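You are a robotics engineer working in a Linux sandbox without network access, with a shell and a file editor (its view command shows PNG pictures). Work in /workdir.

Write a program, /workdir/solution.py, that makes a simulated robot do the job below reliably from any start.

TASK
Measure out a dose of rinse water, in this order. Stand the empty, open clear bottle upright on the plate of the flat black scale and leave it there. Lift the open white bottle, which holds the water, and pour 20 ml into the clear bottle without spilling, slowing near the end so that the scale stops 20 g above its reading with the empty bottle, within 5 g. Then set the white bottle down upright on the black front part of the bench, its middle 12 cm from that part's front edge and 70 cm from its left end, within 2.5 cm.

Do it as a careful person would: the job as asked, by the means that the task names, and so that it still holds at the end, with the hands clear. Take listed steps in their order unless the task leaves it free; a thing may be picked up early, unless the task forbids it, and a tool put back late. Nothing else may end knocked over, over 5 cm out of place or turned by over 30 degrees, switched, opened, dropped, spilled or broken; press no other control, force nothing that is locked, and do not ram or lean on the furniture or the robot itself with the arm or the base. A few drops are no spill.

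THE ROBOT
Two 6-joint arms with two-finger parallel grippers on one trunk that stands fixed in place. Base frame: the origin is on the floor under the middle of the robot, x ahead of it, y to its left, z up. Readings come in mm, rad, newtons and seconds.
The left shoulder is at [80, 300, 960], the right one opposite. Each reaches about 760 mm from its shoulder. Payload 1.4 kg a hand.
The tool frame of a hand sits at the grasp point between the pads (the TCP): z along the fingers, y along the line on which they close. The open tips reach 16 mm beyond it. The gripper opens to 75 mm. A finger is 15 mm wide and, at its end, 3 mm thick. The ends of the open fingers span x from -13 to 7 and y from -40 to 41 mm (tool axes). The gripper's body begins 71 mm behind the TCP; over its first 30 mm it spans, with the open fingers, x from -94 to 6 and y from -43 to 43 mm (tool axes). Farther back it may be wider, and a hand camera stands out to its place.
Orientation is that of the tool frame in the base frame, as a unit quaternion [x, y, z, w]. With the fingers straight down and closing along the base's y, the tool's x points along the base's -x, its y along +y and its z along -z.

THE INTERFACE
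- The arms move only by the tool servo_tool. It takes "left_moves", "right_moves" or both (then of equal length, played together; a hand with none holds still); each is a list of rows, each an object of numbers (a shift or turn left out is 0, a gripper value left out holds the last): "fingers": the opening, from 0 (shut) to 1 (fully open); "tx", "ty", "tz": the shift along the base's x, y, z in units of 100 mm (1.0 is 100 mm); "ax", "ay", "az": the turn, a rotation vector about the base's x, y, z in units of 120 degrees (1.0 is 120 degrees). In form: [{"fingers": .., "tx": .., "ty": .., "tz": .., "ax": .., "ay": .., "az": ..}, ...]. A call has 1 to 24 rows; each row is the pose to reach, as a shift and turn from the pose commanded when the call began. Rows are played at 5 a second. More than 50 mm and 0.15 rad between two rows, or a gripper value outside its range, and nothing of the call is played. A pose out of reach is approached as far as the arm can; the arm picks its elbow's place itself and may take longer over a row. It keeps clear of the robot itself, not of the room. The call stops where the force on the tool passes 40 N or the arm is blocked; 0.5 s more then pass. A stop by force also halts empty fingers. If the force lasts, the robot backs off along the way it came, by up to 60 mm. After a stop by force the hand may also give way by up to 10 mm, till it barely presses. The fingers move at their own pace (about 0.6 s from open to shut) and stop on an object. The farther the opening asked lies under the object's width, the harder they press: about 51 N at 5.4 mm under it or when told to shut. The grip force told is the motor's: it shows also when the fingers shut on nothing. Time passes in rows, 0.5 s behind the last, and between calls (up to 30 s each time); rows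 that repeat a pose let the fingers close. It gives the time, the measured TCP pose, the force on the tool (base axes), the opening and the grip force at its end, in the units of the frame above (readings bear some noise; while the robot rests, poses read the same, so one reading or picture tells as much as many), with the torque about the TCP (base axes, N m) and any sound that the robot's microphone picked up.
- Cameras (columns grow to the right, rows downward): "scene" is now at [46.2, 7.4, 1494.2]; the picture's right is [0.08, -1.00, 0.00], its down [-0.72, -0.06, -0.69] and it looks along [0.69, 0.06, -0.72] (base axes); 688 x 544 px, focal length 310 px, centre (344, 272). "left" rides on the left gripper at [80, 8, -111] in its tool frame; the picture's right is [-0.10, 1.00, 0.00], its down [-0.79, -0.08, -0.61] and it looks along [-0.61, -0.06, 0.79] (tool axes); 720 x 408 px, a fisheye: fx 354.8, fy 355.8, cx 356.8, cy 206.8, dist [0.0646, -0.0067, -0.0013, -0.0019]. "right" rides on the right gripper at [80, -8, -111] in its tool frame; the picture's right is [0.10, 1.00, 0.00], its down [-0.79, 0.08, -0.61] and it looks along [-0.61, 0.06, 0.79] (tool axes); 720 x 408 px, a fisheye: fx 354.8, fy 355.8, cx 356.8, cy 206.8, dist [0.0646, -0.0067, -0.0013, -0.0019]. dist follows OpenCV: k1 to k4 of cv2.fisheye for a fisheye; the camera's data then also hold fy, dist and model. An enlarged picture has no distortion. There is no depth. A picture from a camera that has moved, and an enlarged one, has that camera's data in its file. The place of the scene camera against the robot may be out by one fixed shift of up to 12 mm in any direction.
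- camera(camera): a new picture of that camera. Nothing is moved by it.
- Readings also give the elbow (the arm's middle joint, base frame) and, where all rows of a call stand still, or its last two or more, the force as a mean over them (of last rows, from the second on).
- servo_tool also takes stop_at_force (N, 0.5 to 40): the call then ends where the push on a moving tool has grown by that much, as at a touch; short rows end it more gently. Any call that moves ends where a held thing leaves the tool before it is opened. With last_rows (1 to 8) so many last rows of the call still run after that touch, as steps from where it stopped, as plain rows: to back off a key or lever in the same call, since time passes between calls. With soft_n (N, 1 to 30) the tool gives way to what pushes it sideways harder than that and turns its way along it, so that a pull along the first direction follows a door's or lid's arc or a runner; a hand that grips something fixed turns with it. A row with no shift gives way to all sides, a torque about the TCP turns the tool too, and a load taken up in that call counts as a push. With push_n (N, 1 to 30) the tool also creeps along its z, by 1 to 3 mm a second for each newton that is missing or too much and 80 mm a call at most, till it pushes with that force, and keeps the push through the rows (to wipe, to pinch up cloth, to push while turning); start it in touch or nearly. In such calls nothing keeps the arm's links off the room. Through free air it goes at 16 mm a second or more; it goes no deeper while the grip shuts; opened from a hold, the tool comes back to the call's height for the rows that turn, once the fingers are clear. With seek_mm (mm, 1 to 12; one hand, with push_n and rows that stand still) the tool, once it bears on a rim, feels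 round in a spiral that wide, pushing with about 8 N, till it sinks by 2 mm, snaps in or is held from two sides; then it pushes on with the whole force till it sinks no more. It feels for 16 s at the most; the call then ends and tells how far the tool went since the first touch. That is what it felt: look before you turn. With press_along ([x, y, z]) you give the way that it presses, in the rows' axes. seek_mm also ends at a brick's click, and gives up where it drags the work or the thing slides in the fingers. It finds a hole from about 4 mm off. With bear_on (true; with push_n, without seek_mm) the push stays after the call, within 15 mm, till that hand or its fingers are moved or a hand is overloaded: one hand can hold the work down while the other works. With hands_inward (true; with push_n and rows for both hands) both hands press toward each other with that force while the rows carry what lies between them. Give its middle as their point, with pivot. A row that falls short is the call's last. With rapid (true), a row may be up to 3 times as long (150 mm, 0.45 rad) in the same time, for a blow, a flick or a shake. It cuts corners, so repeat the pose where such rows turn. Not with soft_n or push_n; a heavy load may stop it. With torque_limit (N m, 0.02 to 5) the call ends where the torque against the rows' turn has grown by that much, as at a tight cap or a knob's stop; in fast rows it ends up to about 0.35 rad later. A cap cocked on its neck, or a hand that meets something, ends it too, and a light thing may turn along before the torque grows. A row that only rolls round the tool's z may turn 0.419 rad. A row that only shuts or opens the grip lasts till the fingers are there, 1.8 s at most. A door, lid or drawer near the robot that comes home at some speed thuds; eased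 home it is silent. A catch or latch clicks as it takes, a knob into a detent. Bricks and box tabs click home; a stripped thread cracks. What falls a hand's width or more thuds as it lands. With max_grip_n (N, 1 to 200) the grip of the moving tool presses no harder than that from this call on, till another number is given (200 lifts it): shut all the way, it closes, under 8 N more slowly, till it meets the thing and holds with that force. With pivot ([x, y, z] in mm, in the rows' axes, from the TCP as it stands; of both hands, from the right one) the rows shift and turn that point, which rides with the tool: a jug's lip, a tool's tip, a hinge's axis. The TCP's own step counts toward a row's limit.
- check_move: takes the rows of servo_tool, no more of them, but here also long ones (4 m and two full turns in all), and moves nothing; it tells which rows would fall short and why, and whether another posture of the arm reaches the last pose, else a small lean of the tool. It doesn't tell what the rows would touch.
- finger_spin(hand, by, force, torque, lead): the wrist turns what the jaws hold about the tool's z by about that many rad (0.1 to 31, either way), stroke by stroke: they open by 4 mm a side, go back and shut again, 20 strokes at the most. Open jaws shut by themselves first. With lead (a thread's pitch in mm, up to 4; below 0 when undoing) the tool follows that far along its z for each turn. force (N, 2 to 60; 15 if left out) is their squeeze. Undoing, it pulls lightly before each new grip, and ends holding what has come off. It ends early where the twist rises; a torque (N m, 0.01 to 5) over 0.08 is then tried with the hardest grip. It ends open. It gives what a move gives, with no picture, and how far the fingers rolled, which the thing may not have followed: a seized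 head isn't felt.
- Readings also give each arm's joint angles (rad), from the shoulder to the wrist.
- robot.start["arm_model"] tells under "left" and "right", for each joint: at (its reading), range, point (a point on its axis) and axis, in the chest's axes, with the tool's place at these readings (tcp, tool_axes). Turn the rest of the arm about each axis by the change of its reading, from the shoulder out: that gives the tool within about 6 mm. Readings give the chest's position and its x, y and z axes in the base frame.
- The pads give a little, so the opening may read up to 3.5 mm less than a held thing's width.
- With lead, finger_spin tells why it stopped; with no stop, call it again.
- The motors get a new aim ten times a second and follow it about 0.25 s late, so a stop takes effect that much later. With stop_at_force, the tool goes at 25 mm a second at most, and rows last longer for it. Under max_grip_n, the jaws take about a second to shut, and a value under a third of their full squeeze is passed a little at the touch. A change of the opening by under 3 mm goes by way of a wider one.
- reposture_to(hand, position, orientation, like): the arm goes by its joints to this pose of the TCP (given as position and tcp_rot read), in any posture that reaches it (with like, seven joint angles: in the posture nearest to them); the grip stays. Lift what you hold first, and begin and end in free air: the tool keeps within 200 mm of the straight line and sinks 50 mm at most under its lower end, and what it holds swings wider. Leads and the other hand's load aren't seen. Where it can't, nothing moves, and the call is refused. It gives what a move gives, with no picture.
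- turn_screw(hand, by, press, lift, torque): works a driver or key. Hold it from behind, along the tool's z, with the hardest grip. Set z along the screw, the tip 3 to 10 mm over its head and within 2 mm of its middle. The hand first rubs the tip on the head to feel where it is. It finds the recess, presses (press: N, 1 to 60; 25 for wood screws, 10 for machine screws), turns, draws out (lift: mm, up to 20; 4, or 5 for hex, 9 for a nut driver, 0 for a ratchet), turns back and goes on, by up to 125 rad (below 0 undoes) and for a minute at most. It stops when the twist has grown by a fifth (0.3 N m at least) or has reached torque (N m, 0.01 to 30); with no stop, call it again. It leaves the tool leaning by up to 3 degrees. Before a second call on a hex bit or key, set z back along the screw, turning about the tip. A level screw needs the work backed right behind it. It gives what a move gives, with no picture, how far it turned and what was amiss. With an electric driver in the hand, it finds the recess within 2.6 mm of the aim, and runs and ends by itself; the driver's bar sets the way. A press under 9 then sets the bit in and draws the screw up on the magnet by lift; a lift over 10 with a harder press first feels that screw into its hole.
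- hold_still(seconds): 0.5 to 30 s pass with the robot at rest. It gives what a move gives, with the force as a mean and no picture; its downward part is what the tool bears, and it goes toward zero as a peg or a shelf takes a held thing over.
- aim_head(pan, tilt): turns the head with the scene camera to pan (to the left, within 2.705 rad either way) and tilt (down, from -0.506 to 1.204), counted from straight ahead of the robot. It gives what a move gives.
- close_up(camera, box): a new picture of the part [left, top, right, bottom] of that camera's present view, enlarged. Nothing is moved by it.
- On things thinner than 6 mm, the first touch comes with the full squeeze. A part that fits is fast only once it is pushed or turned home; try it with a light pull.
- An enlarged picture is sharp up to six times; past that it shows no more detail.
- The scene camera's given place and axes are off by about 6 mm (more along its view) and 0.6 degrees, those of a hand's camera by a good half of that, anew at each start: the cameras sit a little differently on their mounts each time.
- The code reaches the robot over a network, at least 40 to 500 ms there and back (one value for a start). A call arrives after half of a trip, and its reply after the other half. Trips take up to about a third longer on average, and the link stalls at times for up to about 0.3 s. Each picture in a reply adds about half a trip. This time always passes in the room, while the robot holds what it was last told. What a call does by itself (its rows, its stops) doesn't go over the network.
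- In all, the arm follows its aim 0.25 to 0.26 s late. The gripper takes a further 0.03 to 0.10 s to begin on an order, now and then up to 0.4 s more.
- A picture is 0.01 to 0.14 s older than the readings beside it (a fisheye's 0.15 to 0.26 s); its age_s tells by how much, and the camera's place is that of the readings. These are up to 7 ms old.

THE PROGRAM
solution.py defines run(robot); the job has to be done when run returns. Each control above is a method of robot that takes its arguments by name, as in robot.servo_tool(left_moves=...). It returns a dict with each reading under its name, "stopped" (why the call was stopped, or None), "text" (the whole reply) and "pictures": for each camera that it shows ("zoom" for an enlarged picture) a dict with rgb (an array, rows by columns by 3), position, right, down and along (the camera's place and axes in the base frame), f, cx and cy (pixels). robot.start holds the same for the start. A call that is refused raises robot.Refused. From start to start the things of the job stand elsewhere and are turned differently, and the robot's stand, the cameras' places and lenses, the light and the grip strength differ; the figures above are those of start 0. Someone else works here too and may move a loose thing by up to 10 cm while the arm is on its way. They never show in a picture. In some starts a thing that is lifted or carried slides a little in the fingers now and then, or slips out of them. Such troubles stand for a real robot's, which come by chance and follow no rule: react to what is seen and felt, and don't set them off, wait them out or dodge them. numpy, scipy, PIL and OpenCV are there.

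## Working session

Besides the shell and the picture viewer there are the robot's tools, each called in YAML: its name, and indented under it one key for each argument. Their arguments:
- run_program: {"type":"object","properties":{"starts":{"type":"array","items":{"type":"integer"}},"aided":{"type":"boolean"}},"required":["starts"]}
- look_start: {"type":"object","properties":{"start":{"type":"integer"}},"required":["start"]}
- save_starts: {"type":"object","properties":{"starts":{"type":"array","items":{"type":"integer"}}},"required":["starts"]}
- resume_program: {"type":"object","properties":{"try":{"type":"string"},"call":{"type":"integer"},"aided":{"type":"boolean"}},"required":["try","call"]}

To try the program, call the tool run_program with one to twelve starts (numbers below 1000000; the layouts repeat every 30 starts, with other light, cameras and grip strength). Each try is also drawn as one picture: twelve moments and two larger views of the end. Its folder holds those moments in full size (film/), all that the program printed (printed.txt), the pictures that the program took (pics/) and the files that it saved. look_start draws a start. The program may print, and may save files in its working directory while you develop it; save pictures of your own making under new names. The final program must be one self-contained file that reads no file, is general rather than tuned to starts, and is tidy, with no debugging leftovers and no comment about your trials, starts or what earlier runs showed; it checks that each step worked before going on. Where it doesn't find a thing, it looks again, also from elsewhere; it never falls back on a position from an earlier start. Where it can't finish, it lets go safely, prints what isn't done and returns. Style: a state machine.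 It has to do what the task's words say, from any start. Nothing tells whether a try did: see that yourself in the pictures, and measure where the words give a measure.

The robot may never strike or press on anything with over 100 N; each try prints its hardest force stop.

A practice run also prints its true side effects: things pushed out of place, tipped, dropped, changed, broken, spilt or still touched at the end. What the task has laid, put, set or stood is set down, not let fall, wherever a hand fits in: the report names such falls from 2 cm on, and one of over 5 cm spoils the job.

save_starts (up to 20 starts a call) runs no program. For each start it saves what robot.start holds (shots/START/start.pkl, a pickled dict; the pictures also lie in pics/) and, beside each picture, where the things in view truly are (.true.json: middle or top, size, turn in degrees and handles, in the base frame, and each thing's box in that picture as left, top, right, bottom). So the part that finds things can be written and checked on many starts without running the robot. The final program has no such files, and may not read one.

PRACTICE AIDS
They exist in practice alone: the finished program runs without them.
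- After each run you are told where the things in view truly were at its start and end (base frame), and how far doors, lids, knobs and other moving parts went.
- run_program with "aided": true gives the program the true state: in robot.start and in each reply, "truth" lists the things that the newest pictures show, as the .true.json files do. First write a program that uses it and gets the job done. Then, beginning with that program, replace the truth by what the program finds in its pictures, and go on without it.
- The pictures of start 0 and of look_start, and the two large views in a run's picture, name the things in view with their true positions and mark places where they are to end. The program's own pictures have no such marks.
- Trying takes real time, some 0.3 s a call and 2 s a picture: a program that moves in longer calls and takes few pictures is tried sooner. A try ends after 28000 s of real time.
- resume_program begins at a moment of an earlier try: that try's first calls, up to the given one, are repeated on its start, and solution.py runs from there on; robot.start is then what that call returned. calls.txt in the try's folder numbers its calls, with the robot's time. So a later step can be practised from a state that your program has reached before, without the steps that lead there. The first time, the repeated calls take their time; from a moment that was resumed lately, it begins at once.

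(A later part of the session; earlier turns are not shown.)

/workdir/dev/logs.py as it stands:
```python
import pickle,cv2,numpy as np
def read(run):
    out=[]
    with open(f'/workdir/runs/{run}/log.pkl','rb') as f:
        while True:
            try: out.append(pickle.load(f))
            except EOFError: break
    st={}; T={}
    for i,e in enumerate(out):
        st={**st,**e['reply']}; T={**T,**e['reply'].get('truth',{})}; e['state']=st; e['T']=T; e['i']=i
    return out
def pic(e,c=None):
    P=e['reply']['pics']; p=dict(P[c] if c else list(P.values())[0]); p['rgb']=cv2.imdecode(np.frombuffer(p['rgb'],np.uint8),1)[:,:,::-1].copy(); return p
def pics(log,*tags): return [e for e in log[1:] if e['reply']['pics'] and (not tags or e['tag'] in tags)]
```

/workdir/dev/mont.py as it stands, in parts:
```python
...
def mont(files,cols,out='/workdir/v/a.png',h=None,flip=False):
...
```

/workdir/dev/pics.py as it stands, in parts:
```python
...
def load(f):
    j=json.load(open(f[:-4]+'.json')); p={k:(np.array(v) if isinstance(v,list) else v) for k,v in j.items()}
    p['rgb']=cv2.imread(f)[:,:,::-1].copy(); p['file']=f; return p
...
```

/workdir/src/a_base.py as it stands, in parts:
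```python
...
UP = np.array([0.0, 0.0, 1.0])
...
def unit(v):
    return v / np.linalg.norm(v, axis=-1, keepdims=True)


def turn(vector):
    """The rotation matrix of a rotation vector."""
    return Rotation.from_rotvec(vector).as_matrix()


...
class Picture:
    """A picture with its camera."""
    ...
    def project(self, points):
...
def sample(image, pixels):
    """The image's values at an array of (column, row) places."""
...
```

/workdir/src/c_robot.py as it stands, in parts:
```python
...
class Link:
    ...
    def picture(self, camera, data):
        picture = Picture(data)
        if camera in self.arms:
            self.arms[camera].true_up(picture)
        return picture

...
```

```bash
cd /workdir; cat > dev/show1.py <<'EOF'
import sys; sys.path.insert(0,'/workdir/dev')
from logs import *; from mont import mont
run=sys.argv[1]; tags=sys.argv[4:]
L=read(run); E=pics(L,*tags)
for e in E: print(e['i'],e['tag'],e['name'],e['args'],pic(e)['rgb'].shape)
mont([pic(e)['rgb'][:,:,::-1] for e in E],int(sys.argv[2]),h=int(sys.argv[3]) or None)
EOF
python dev/show1.py 010_start1 3 400 survey 'survey left' 'survey right' far s120 s55 s0
```

```text
4 survey camera {'camera': 'scene'} (544, 688, 3)
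6 survey left close_up {'camera': 'scene', 'box': [161, 185, 313, 361]} (544, 688, 3)
7 survey right close_up {'camera': 'scene', 'box': [331, 184, 471, 346]} (544, 688, 3)
9 far camera {'camera': 'left'} (408, 720, 3)
12 s120 camera {'camera': 'left'} (408, 720, 3)
14 s55 camera {'camera': 'left'} (408, 720, 3)
17 s0 camera {'camera': 'left'} (408, 720, 3)
38 far camera {'camera': 'right'} (408, 720, 3)
42 s120 camera {'camera': 'right'} (408, 720, 3)
47 s55 camera {'camera': 'right'} (408, 720, 3)
49 s0 camera {'camera': 'right'} (408, 720, 3)
```

View /workdir/v/a.png

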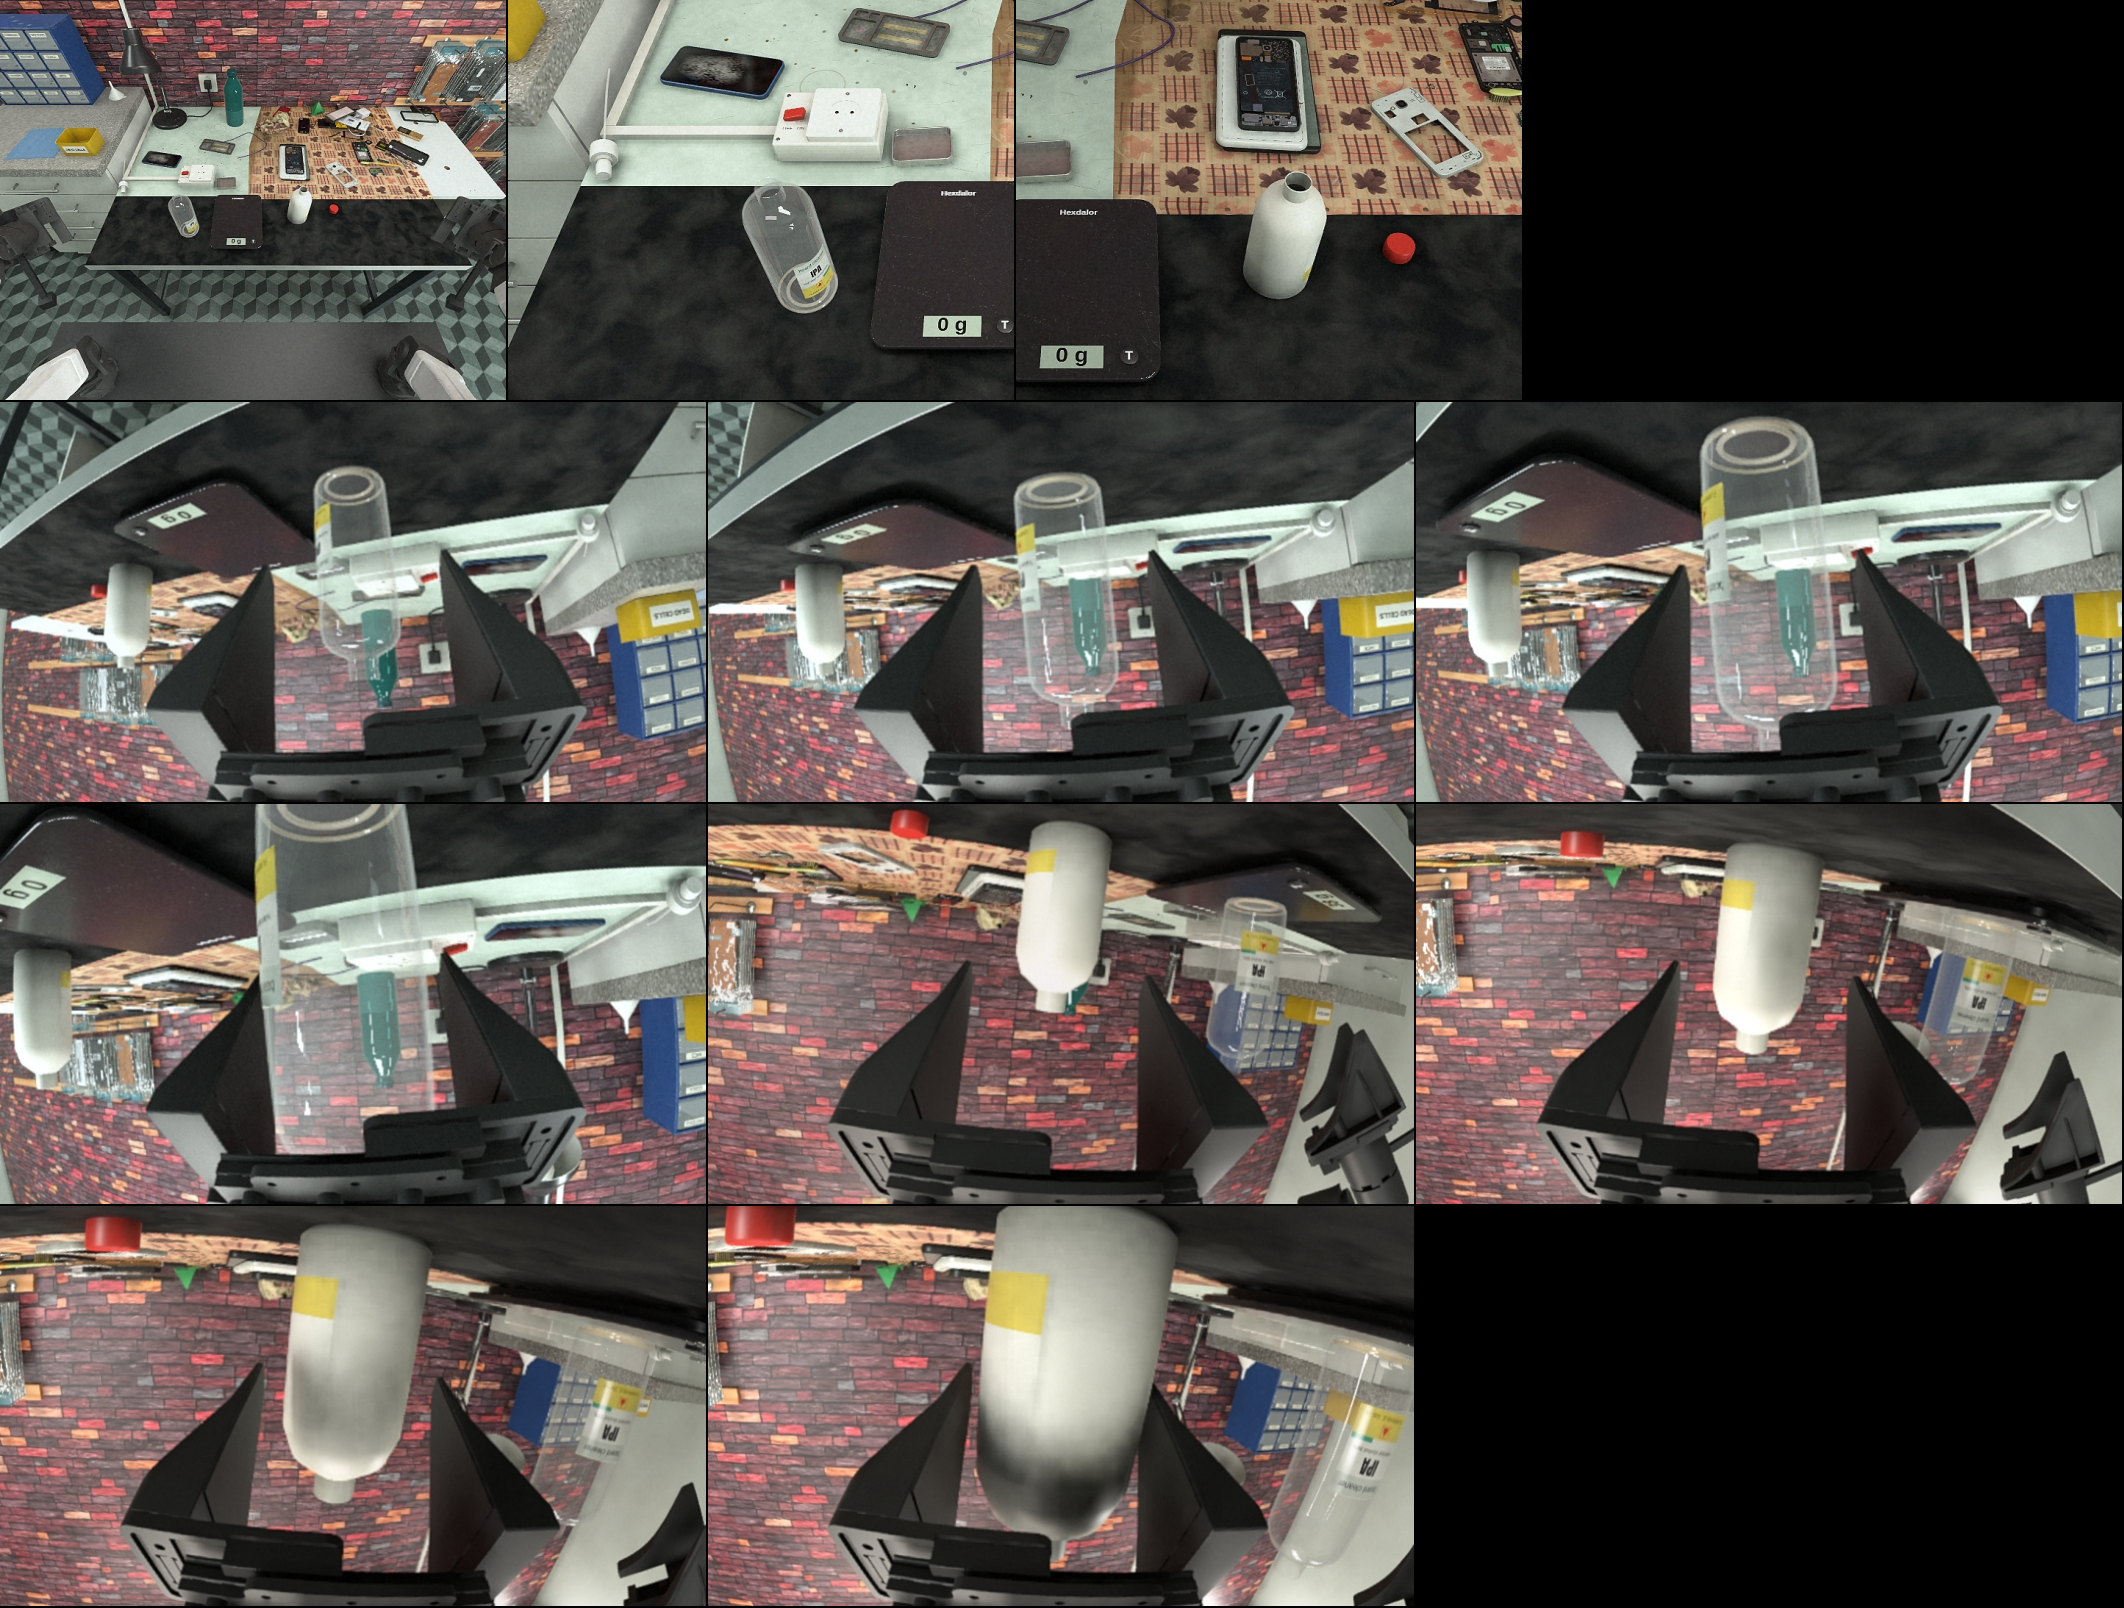

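```bash
cd /workdir; python dev/show1.py 010_start3 4 300 gripped lifted 'scene holding' over opened watch 'watch zoom' 'scene clear' 'lip cut' end 'end white'
```

```text
19 gripped camera {'camera': 'left'} (408, 720, 3)
22 lifted camera {'camera': 'left'} (408, 720, 3)
23 scene holding camera {'camera': 'scene'} (544, 688, 3)
26 over camera {'camera': 'left'} (408, 720, 3)
31 opened camera {'camera': 'left'} (408, 720, 3)
34 watch camera {'camera': 'left'} (408, 720, 3)
35 watch zoom close_up {'camera': 'left', 'box': [293, 0, 432, 349]} (720, 720, 3)
36 scene clear close_up {'camera': 'scene', 'box': [334, 208, 388, 306]} (544, 688, 3)
49 gripped camera {'camera': 'right'} (408, 720, 3)
52 lifted camera {'camera': 'right'} (408, 720, 3)
57 watch zoom close_up {'camera': 'left', 'box': [293, 0, 431, 347]} (720, 720, 3)
126 lip cut close_up {'camera': 'left', 'box': [335, 216, 407, 328]} (720, 720, 3)
134 watch zoom close_up {'camera': 'left', 'box': [292, 0, 430, 346]} (720, 720, 3)
138 over camera {'camera': 'right'} (408, 720, 3)
142 opened camera {'camera': 'right'} (408, 720, 3)
147 end camera {'camera': 'scene'} (544, 688, 3)
148 end white close_up {'camera': 'scene', 'box': [401, 250, 484, 352]} (544, 688, 3)
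```

View /workdir/v/a.png

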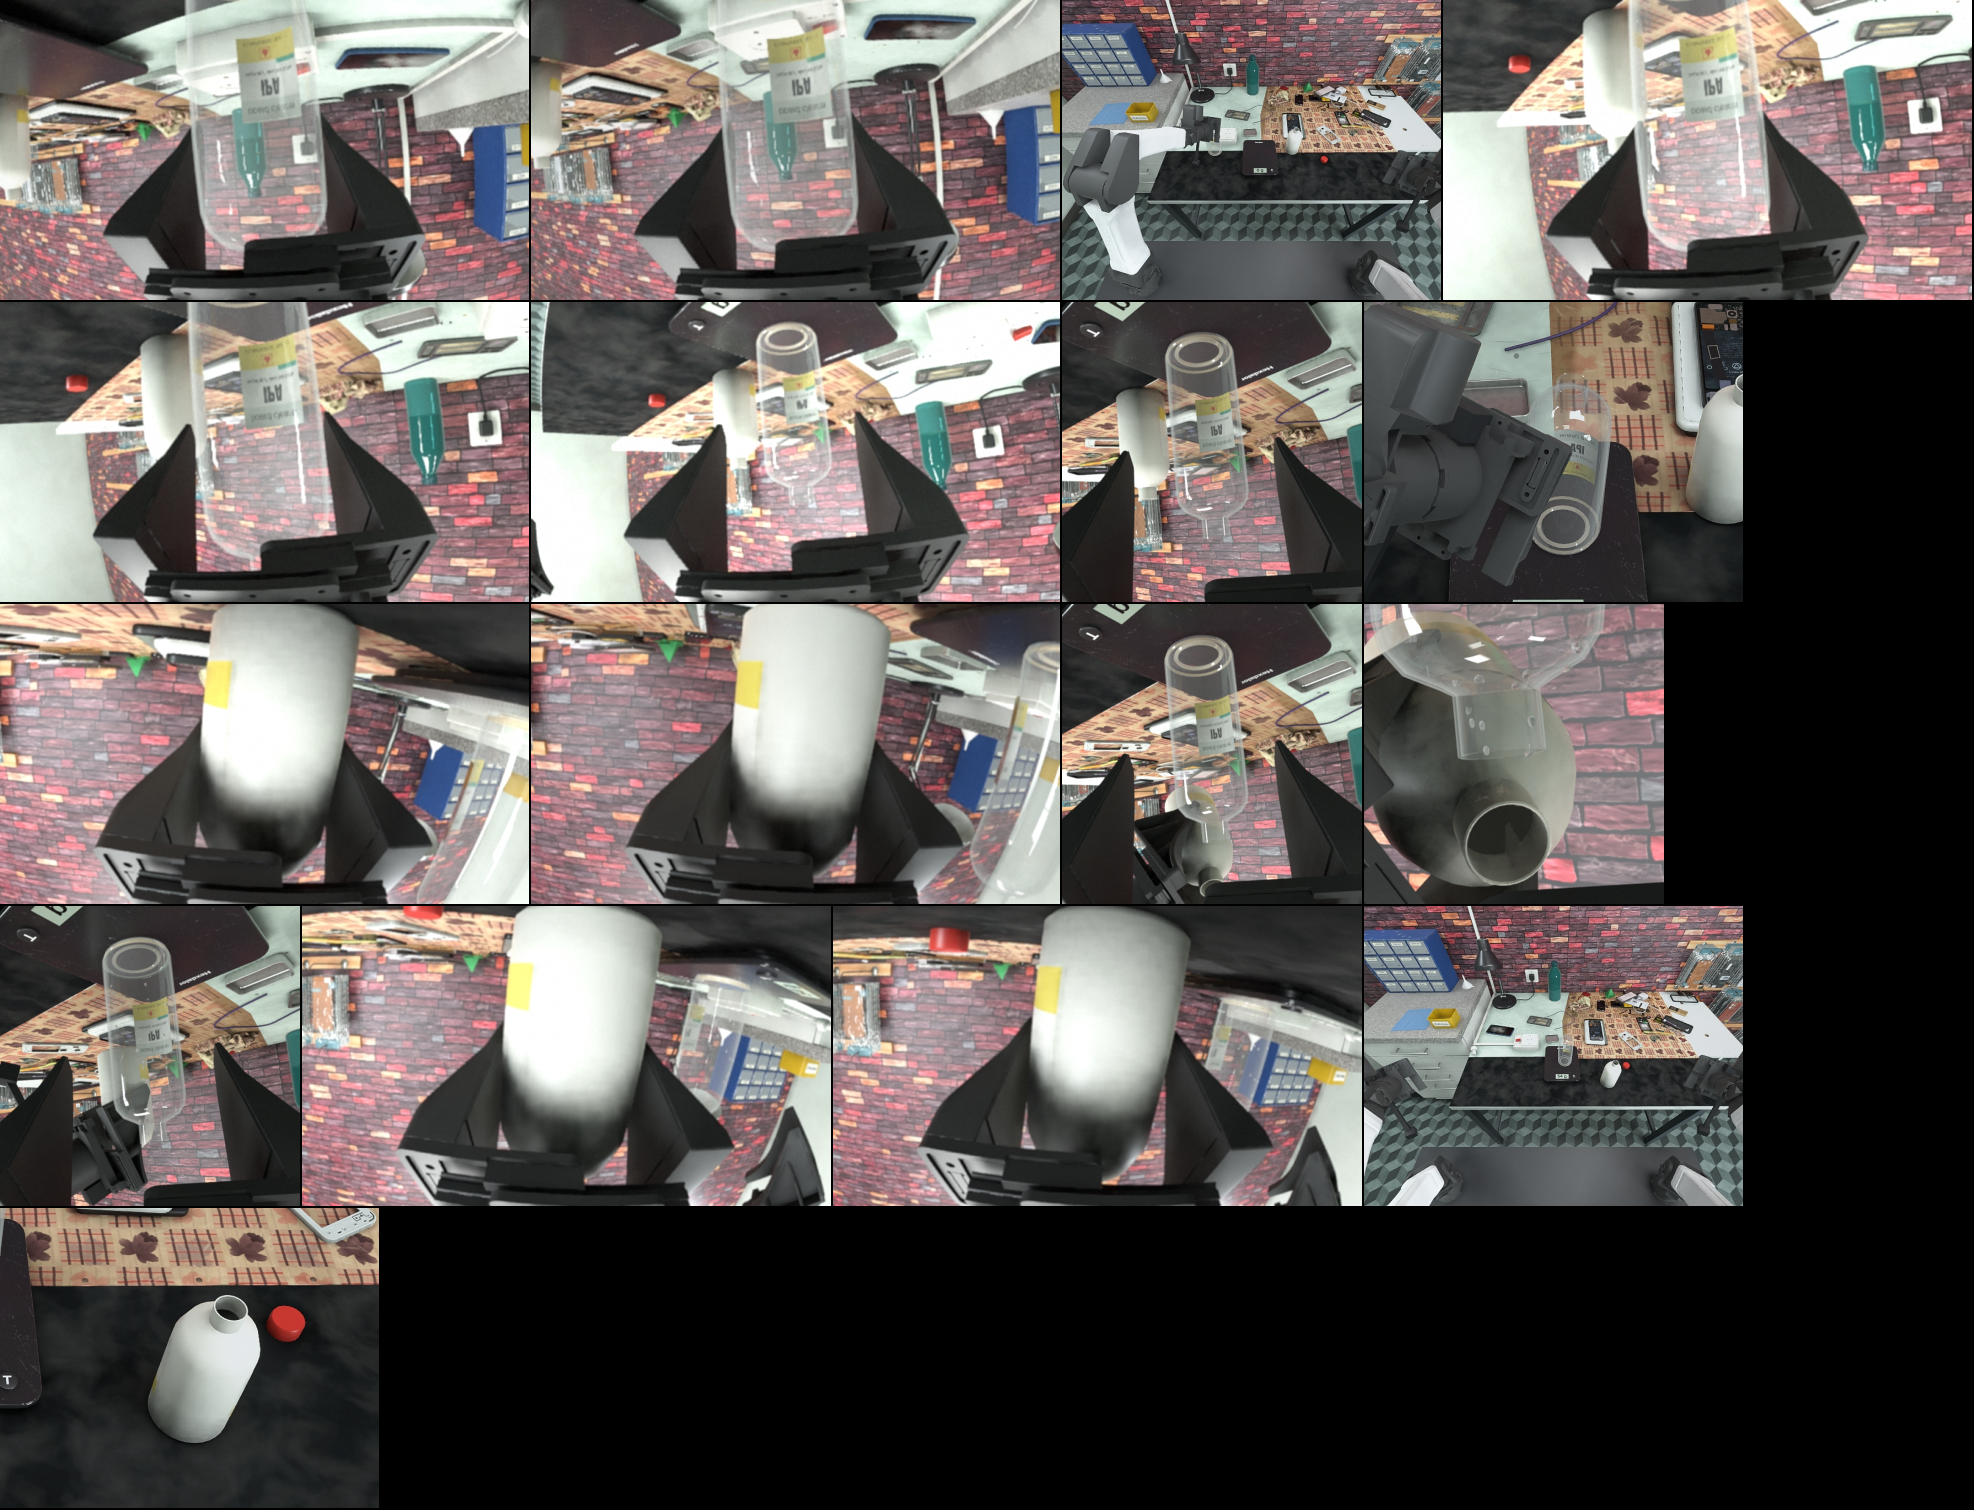

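```bash
cd /workdir; cat dev/fing.py; python - <<'EOF'
import sys; sys.path.insert(0,'dev')
from logs import *
L=read('010_start1')
for k,v in L[-1]['T'].items(): print(k,v)
import json
for n in (0,1,2,3):
    for t in json.load(open(f'shots/{n}/pics/000_scene.true.json'))['things']:
        if 'bottle' in t['name'] or 'bench' in t['name'] or 'cap' in t['name'] or 'scale' in t['name']: print(n,t)
p=pic(L[9]); print({k:v for k,v in p.items() if k!='rgb'})
EOF
```

```text
import sys; sys.path.insert(0,'/workdir/dev')
exec(open('/workdir/src/a_base.py').read())
from logs import *; from mont import mont
np.set_printoptions(precision=1,suppress=True,linewidth=200)
def toolpic(e,h):
    p=Picture(pic(e)); S=e['state']; P=np.array(S[h+'_position']); R=Rotation.from_quat(S[h+'_tcp_rot']).as_matrix()
    p.origin=R.T@(p.origin-P); p.axes=p.axes@R; return p
ims=[]
for s in(1,8,3):
    L=read(f'010_start{s}')
    for e,h in zip(pics(L,'s120'),('left','right')):
        p=toolpic(e,h)
        row=[]
        for y in(-37.5,37.5):
            X,Z=np.mgrid[-100:20:.25,-80:30:.25]; im=np.ascontiguousarray(sample(p.rgb,p.project(np.stack([X,0*X+y,Z],-1)))[:,:,::-1])
            im=(255*(im/255)**.6).astype(np.uint8); im[::40]=(0,160,0); im[:,::40]=(0,160,0); im[400]=255; im[:,320]=255; row.append(im)
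        Z,Y=np.mgrid[-80:40:.25,-90:90:.25]; im=np.ascontiguousarray(sample(p.rgb,p.project(np.stack([0*Y+6,Y,Z],-1)))[:,:,::-1])
        im=(255*(im/255)**.6).astype(np.uint8); im[::40]=(0,160,0); im[:,::40]=(0,160,0); im[320]=255; im[:,360]=255; row.append(im)
        ims+=row
mont(ims[:12],3)
clear spray bottle {'name': 'clear spray bottle', 'centre': [498.0, 37.0, 868.0], 'size': [67.0, 65.0, 181.0], 'yaw': -40.0, 'tilt': 0, 'foot_top_z': [778.0, 959.0]}
parcel scale pan {'name': 'parcel scale pan', 'top': [518.0, 44.0, 778.0], 'size': [146.0, 140.0], 'yaw': -90.0}
alcohol refill bottle {'name': 'alcohol refill bottle', 'centre': [463.0, -191.0, 835.0], 'size': [68.0, 68.0, 150.0], 'yaw': 144.0, 'tilt': 0, 'foot_top_z': [760.0, 910.0]}
repair bench {'name': 'repair bench', 'top': [790.0, -90.0, 760.0], 'size': [1180.0, 860.0], 'yaw': -90.0}
parcel scale {'name': 'parcel scale', 'centre': [500.0, 44.0, 769.0], 'size': [170.0, 220.0, 18.0], 'yaw': -90.0, 'tilt': 0, 'foot_top_z': [760.0, 778.0]}
parcel scale tare button {'name': 'parcel scale tare button', 'centre': [414.0, -11.0, 779.0], 'handles': [[414.0, -11.0, 781.0]], 'moves': 'slides', 'axis': [0.0, 0.0, -1.0], 'now': -0.0, 'shut_open': [0.0, 2.0]}
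0 {'name': 'clear spray bottle', 'centre': [614.0, 260.0, 850.0], 'size': [67.0, 65.0, 181.0], 'yaw': 114.0, 'tilt': 0, 'foot_top_z': [760.0, 941.0], 'box': [248, 254, 280, 308]}
0 {'name': 'parcel scale pan', 'top': [618.0, 93.0, 778.0], 'size': [146.0, 140.0], 'yaw': -90.0}
0 {'name': 'alcohol refill bottle', 'centre': [645.0, -118.0, 835.0], 'size': [68.0, 68.0, 150.0], 'yaw': 24.0, 'tilt': 0, 'foot_top_z': [760.0, 910.0], 'box': [385, 263, 413, 310]}
0 {'name': 'repair bench', 'top': [890.0, -40.0, 760.0], 'size': [1180.0, 860.0], 'yaw': -90.0}
0 {'name': 'red refill cap', 'centre': [650.0, -250.0, 768.0], 'size': [32.0, 32.0, 16.0], 'yaw': -90.0, 'tilt': 0, 'foot_top_z': [760.0, 776.0], 'box': [435, 296, 447, 307]}
0 {'name': 'parcel scale tare button', 'centre': [514.0, 38.0, 779.0], 'handles': [[514.0, 38.0, 781.0]], 'moves': 'slides', 'axis': [0.0, 0.0, -1.0], 'now': -0.0, 'shut_open': [0.0, 2.0], 'box': [337, 328, 344, 334]}
0 {'name': 'parcel scale', 'centre': [600.0, 93.0, 769.0], 'size': [170.0, 220.0, 18.0], 'yaw': -90.0, 'tilt': 0, 'foot_top_z': [760.0, 778.0], 'box': [288, 276, 355, 340]}
1 {'name': 'clear spray bottle', 'centre': [469.0, 206.0, 850.0], 'size': [67.0, 65.0, 181.0], 'yaw': -22.0, 'tilt': 0, 'foot_top_z': [760.0, 941.0], 'box': [279, 250, 314, 310]}
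1 {'name': 'parcel scale pan', 'top': [518.0, 44.0, 778.0], 'size': [146.0, 140.0], 'yaw': -90.0}
1 {'name': 'alcohol refill bottle', 'centre': [522.0, -165.0, 835.0], 'size': [68.0, 68.0, 150.0], 'yaw': 146.0, 'tilt': 0, 'foot_top_z': [760.0, 910.0], 'box': [435, 266, 475, 318]}
1 {'name': 'repair bench', 'top': [790.0, -90.0, 760.0], 'size': [1180.0, 860.0], 'yaw': -90.0}
1 {'name': 'red refill cap', 'centre': [550.0, -300.0, 768.0], 'size': [32.0, 32.0, 16.0], 'yaw': -90.0, 'tilt': 0, 'foot_top_z': [760.0, 776.0], 'box': [496, 298, 509, 312]}
1 {'name': 'parcel scale', 'centre': [500.0, 44.0, 769.0], 'size': [170.0, 220.0, 18.0], 'yaw': -90.0, 'tilt': 0, 'foot_top_z': [760.0, 778.0], 'box': [324, 260, 402, 341]}
1 {'name': 'parcel scale tare button', 'centre': [414.0, -11.0, 779.0], 'handles': [[414.0, -11.0, 781.0]], 'moves': 'slides', 'axis': [0.0, 0.0, -1.0], 'now': -0.0, 'shut_open': [0.0, 2.0], 'box': [379, 327, 387, 334]}
2 {'name': 'clear spray bottle', 'centre': [585.0, 317.0, 850.0], 'size': [67.0, 65.0, 181.0], 'yaw': -171.0, 'tilt': 0, 'foot_top_z': [760.0, 941.0], 'box': [277, 249, 309, 311]}
2 {'name': 'parcel scale pan', 'top': [621.0, 70.0, 778.0], 'size': [146.0, 140.0], 'yaw': -90.0}
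2 {'name': 'alcohol refill bottle', 'centre': [636.0, -98.0, 835.0], 'size': [68.0, 68.0, 150.0], 'yaw': -89.0, 'tilt': 0, 'foot_top_z': [760.0, 910.0], 'box': [445, 278, 484, 333]}
2 {'name': 'repair bench', 'top': [840.0, -40.0, 760.0], 'size': [1180.0, 860.0], 'yaw': -90.0}
2 {'name': 'red refill cap', 'centre': [600.0, -250.0, 768.0], 'size': [32.0, 32.0, 16.0], 'yaw': -90.0, 'tilt': 0, 'foot_top_z': [760.0, 776.0], 'box': [517, 340, 533, 354]}
2 {'name': 'parcel scale tare button', 'centre': [517.0, 15.0, 779.0], 'handles': [[517.0, 15.0, 781.0]], 'moves': 'slides', 'axis': [0.0, 0.0, -1.0], 'now': -0.0, 'shut_open': [0.0, 2.0], 'box': [403, 343, 411, 351]}
2 {'name': 'parcel scale', 'centre': [603.0, 70.0, 769.0], 'size': [170.0, 220.0, 18.0], 'yaw': -90.0, 'tilt': 0, 'foot_top_z': [760.0, 778.0], 'box': [348, 278, 429, 358]}
3 {'name': 'clear spray bottle', 'centre': [576.0, 191.0, 850.0], 'size': [67.0, 65.0, 181.0], 'yaw': 113.0, 'tilt': 0, 'foot_top_z': [760.0, 941.0], 'box': [269, 183, 303, 243]}
3 {'name': 'parcel scale pan', 'top': [584.0, -30.0, 778.0], 'size': [146.0, 140.0], 'yaw': -90.0}
3 {'name': 'alcohol refill bottle', 'centre': [618.0, -198.0, 835.0], 'size': [68.0, 68.0, 150.0], 'yaw': 158.0, 'tilt': 0, 'foot_top_z': [760.0, 910.0], 'box': [418, 185, 452, 237]}
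3 {'name': 'repair bench', 'top': [790.0, -140.0, 760.0], 'size': [1180.0, 860.0], 'yaw': -90.0}
3 {'name': 'red refill cap', 'centre': [550.0, -350.0, 768.0], 'size': [32.0, 32.0, 16.0], 'yaw': -90.0, 'tilt': 0, 'foot_top_z': [760.0, 776.0], 'box': [486, 242, 494, 254]}
3 {'name': 'parcel scale tare button', 'centre': [480.0, -85.0, 779.0], 'handles': [[480.0, -85.0, 781.0]], 'moves': 'slides', 'axis': [0.0, 0.0, -1.0], 'now': -0.0, 'shut_open': [0.0, 2.0], 'box': [388, 260, 395, 267]}
3 {'name': 'parcel scale', 'centre': [566.0, -30.0, 769.0], 'size': [170.0, 220.0, 18.0], 'yaw': -90.0, 'tilt': 0, 'foot_top_z': [760.0, 778.0], 'box': [337, 206, 403, 273]}
{'position': array([192.7, 278.1, 943.5]), 'right': array([0.2862, 0.9556, 0.0703]), 'down': array([ 0.1097, -0.1056,  0.9883]), 'along': array([ 0.9518, -0.2751, -0.135 ]), 'f': 354.8, 'cx': 356.8, 'cy': 206.8, 'fy': 355.8, 'dist': array([ 0.0646, -0.0067, -0.0013, -0.0019]), 'model': 'fisheye', 'age_s': 0.244}
```

```bash
cd /workdir; cat > src/b2_fit.py <<'EOF'


# ---------------------------------------------------------------- fitting outlines
#
# An outline is an array of marks. Each mark is a point on an edge and the direction across
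# that edge toward its brighter side. A freedom is a way in which the outline may lie off its
# expected place: a shift and a turn about the camera, each as large as is usual.

def edge_image(picture, blur, hidden):
    """The brightness slope, measured against the slopes nearby; nought where the view is hidden."""
    seen = np.ones((picture.height, picture.width), np.float32) if hidden is None else 1 - hidden
    smooth = cv2.GaussianBlur(picture.rgb[..., 1] * seen, None, blur) / (cv2.GaussianBlur(seen, None, blur) + 1e-4)
    slope = np.dstack([cv2.Sobel(smooth, -1, 1, 0), cv2.Sobel(smooth, -1, 0, 1)]) * (seen * blur / 8)[..., None]
    nearby = cv2.GaussianBlur((slope ** 2).sum(axis=2), None, 1.5 * blur)
    return cv2.copyMakeBorder((slope / np.sqrt(nearby + 2.0 ** 2)[..., None])[1:-1, 1:-1], 1, 1, 1, 1, cv2.BORDER_CONSTANT)


def fit_outline(picture, outline, freedoms, coarse, fine, hidden=None):
    """The rigid motion that lays an outline best on the picture's edges, and how well (0 to 1).

    outline(eye) gives the marks as seen from eye. Many guesses are bred side by side while the
    picture is sharpened from coarse to fine, both in mm at the outline."""
    random = np.random.default_rng(0)
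    freedoms, eye = np.array(freedoms), picture.origin

    def motions(guesses):
        twists = guesses @ freedoms
        rotations = turn(twists[:, 3:])
        return rotations, eye + np.einsum("nij,nj->ni", rotations, twists[:, :3] - eye)

    def pixels(guesses, points):
        rotations, shifts = motions(guesses)
        return picture.project(points @ rotations.transpose(0, 2, 1) + shifts[:, None])

    def agreement(guesses):
        slopes = np.einsum("nmk,mk->nm", sample(edges, pixels(guesses, points)), across)
        return np.maximum(slopes, -0.3).mean(axis=1)

    def best_of(guesses):
        flat = guesses.reshape(-1, len(freedoms))
        merits = (agreement(flat) - 0.008 * (flat ** 2).sum(axis=1)).reshape(guesses.shape[:2])
        return guesses[np.arange(len(guesses)), merits.argmax(axis=1)][np.argsort(-merits.max(axis=1))]

    guesses = np.zeros((1, len(freedoms)))
    for stage, blur in enumerate(np.geomspace(coarse, fine, 5)):
        (rotation,), (shift,) = motions(guesses[:1])
        marks = outline(rotation.T @ (eye - shift))[::3 if stage == 0 else 1]
        points, at = marks[:, 0], pixels(guesses[:1], marks[:, 0])[0]
        across = unit(pixels(guesses[:1], points + 0.1 * marks[:, 1])[0] - at)
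        blur = max(0.8, blur * picture.focal[0] / np.linalg.norm(points @ rotation.T + shift - eye, axis=1).mean())
        edges = edge_image(picture, blur, hidden)
        effect = ((pixels(guesses[0] + 0.01 * np.eye(len(freedoms)), points) - at) * across).sum(axis=2) / (0.01 * blur)
        precision = effect @ effect.T / len(points) + np.eye(len(freedoms))
        stride = np.linalg.cholesky(np.linalg.inv(precision)).T
        if stage == 0:
            count = int(np.clip(2 / np.linalg.det(stride), 20, 600))
            guesses = best_of(random.uniform(-2.2, 2.2, (60, count, len(freedoms))))
        guesses = guesses[:(60, 30, 12, 4, 2)[stage]]
        for size in (0.8, 0.5, 0.3) if stage < 4 else (0.6, 0.4, 0.3, 0.2, 0.15, 0.1, 0.07, 0.05):
            steps = random.normal(0, size, (len(guesses), 30 + 15 * stage, len(freedoms))) @ stride
            steps[:, 0] = 0
            guesses = best_of(guesses[:, None] + steps)
    (rotation,), (shift,) = motions(guesses[:1])
    return rotation, shift, float(agreement(guesses[:1])[0])


def slide(shift):
    return np.concatenate([shift, np.zeros(3)])


def swing(picture, axis, degrees, pivot):
    rotation = axis * np.radians(degrees)
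    return np.concatenate([np.cross(rotation, picture.origin - pivot), rotation])


class Bottle:
    """A bottle's shape: its profile and its bright rings, as radius and height in mm."""

    def __init__(self, profile, rings):
        self.profile, self.rings = np.array(profile, float), rings
        self.height, self.radius = self.profile[-1, 1], self.profile[:, 0].max()

    def outline(self, foot, up, eye, spacing=3.0):
        """The marks of the bottle's edges, seen from eye."""
        level = (eye - foot) @ up
        toward = eye - foot - level * up
        distance = np.linalg.norm(toward)
        axes = np.array([toward / distance, np.cross(up, toward / distance), up])
        view = np.array([distance, 0, level])

        def around(radius, height, angle):
            return np.column_stack(np.broadcast_arrays(radius * np.cos(angle), radius * np.sin(angle), height))

        def grazing(radius, height, lean):
            return np.arccos(np.clip((radius + np.tan(lean) * (height - level)) / distance, -1, 1))

        def spread(low, high, length):
            count = int(round(length / spacing))
            return low + np.multiply.outer((np.arange(count) + 0.5) / max(count, 1), high - low)

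        steps = np.diff(self.profile, axis=0)
        leans = [-1.57, *np.arctan2(-steps[:, 0], steps[:, 1]), 1.57]
        marks = []
        for corner, step, lean in zip(self.profile, steps, leans[1:]):
            radius, height = spread(corner, corner + step, np.linalg.norm(step)).T
            angle = grazing(radius, height, lean)
            side = np.stack([around(radius, height, angle), -around(np.cos(lean), np.sin(lean), angle)], axis=1)
            marks.append(side[np.abs(np.cos(angle)) < 0.95])
        for (radius, height), below, above in zip(self.profile, leans, leans[1:]):
            first, last = grazing(radius, height, below), grazing(radius, height, max(above, below))
            angle = spread(first, last, radius * abs(last - first))
            points = around(radius, height, angle)
            across = unit(np.cross(points - view, around(1, 0, angle + np.pi / 2)))
            inward = -around(np.cos((below + above) / 2), np.sin((below + above) / 2), angle)
            marks.append(np.stack([points, across * np.sign((across * inward).sum(axis=1))[:, None]], axis=1))
        for inner, outer, height in self.rings:
            for radius, sign in ((inner, 1), (outer, -1)):
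                angle = spread(0, np.pi, 0.6 * np.pi * radius)
                points = around(radius, height, angle)
                across = unit(np.cross(points - view, around(1, 0, angle + np.pi / 2)))
                outward = np.sign((across * around(sign, 0, angle)).sum(axis=1))
                marks.append(np.stack([points, across * outward[:, None]], axis=1))
        marks = np.concatenate(marks)
        marks = np.concatenate([marks, marks * [1, -1, 1]]) @ axes
        marks[:, 0] += foot
        return marks


CLEAR = Bottle([(29, 0), (32.5, 5), (32.5, 137), (30.5, 146), (24.5, 155), (12, 163), (12, 181)], [(17, 21, 2), (27, 30, 1)])
WHITE = Bottle([(31, 0), (33.5, 3), (33.5, 103), (27, 120), (12, 133), (12, 150)], [])
EOF
cat > dev/V.py <<'EOF'
import sys,time,json,pickle; sys.path.insert(0,'/workdir/dev')
for f in ('a_base','b1_scale','b2_fit'): exec(open(f'/workdir/src/{f}.py').read())
import os
for f in ('b3_see',):
    if os.path.exists(f'/workdir/src/{f}.py'): exec(open(f'/workdir/src/{f}.py').read())
from logs import *; from mont import mont
np.set_printoptions(precision=1,suppress=True,linewidth=200)
NAME={id(CLEAR):'clear spray bottle',id(WHITE):'alcohol refill bottle'}
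def tfoot(e,b):
    t=e['T'][NAME[id(b)]]; return np.array([*t['centre'][:2],t['foot_top_z'][0]])
def toolpose(e,h):
    S=e['state']; return np.array(S[h+'_position']), Rotation.from_quat(S[h+'_tcp_rot']).as_matrix()
def toolpic(e,h):
    p=Picture(pic(e)); P,R=toolpose(e,h)
    p.origin=R.T@(p.origin-P); p.axes=p.axes@R; return p
def draw(p,marks,k=1,im=None,col=(0,255,0),gamma=1):
    if im is None:
        im=cv2.resize(np.ascontiguousarray(p.rgb[:,:,::-1]),None,fx=k,fy=k,interpolation=cv2.INTER_CUBIC); im=(255*(im/255)**gamma).astype(np.uint8)
    a=(p.project(marks[:,0])+.5)*k-.5; d=unit(p.project(marks[:,0]+.1*marks[:,1])-p.project(marks[:,0]))
    for q,v in zip(a,d):
        if np.abs(q).max()<5000:
            cv2.circle(im,tuple(np.round(q*16).astype(int)),20,col,-1,cv2.LINE_AA,4)
    return im
def moved(marks,R,t):
    m=marks@R.T; m[:,0]+=t; return m
def free5(p,foot,pivot,xy,z,deg):
    r=unit((foot-p.origin)*[1,1,0]); s=np.cross(UP,r); d=np.linalg.norm((foot-p.origin)[:2])
    return [slide(xy*r),swing(p,UP,np.degrees(xy/d),p.origin),slide(z*UP),swing(p,r,deg,pivot),swing(p,s,deg,pivot)]
EOF
cat > dev/f1.py <<'EOF'
from V import *
ims=[]
for s in (1,8,3):
    L=read(f'010_start{s}')
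    for tag,b in (('survey left',CLEAR),('survey right',WHITE),('watch zoom',CLEAR),('end white',WHITE)):
        e=pics(L,tag)[0]; p=Picture(pic(e)); f=tfoot(e,b); t0=time.time()
        hand=tag=='watch zoom'
        fr=free5(p,f,toolpose(e,'left')[0],8,4,4) if hand else free5(p,f,f,50,3,.5)
        R,t,q=fit_outline(p,lambda eye:b.outline(f,UP,eye),fr,3,.5 if hand else .8)
        F,U=R@f+t,R@UP; print(s,tag,F-f,np.degrees(U[:2]),round(q,2),round(time.time()-t0,2))
        m=b.outline(F,U,p.origin); im=draw(p,m,2); a=p.project(m[:,0])*2; lo=np.maximum(a.min(0)-25,0).astype(int); hi=(a.max(0)+25).astype(int)
        ims.append(im[lo[1]:hi[1],lo[0]:hi[0]])
mont(ims,6,h=640)
EOF
python dev/f1.py
```

```text
1 survey left [12.2 16.2  0.7] [0.2 0.3] 0.41 0.89
1 survey right [13.   4.8  4.2] [ 0.6 -0.6] 0.65 0.64
1 watch zoom [ 10.3 -11.1  28.6] [-8.  6.] 0.64 0.78
1 end white [10.7  4.3  4.6] [ 0.6 -0.7] 0.7 0.49
8 survey left [10.3 -3.7  2.1] [ 0.2 -0.3] 0.43 0.77
8 survey right [10.5 -5.5  8.5] [ 0.6 -0.2] 0.8 0.45
8 watch zoom [-9.5  6.9 -6. ] [3.4 0.1] 0.61 0.56
8 end white [ 5.6 -4.9 15.7] [0.6 0.2] 1.01 0.42
3 survey left [ -4.5 -10.7  -0.2] [ 0.  -0.7] 0.34 0.56
3 survey right [-9.1 -8.7  8.8] [0.4 0.7] 0.89 0.37
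3 watch zoom [-4.6 -5.5  8.8] [-1.8  3.3] 0.65 0.6
3 end white [-8.1 -7.6 12.2] [0.6 0.6] 1.11 0.39
```

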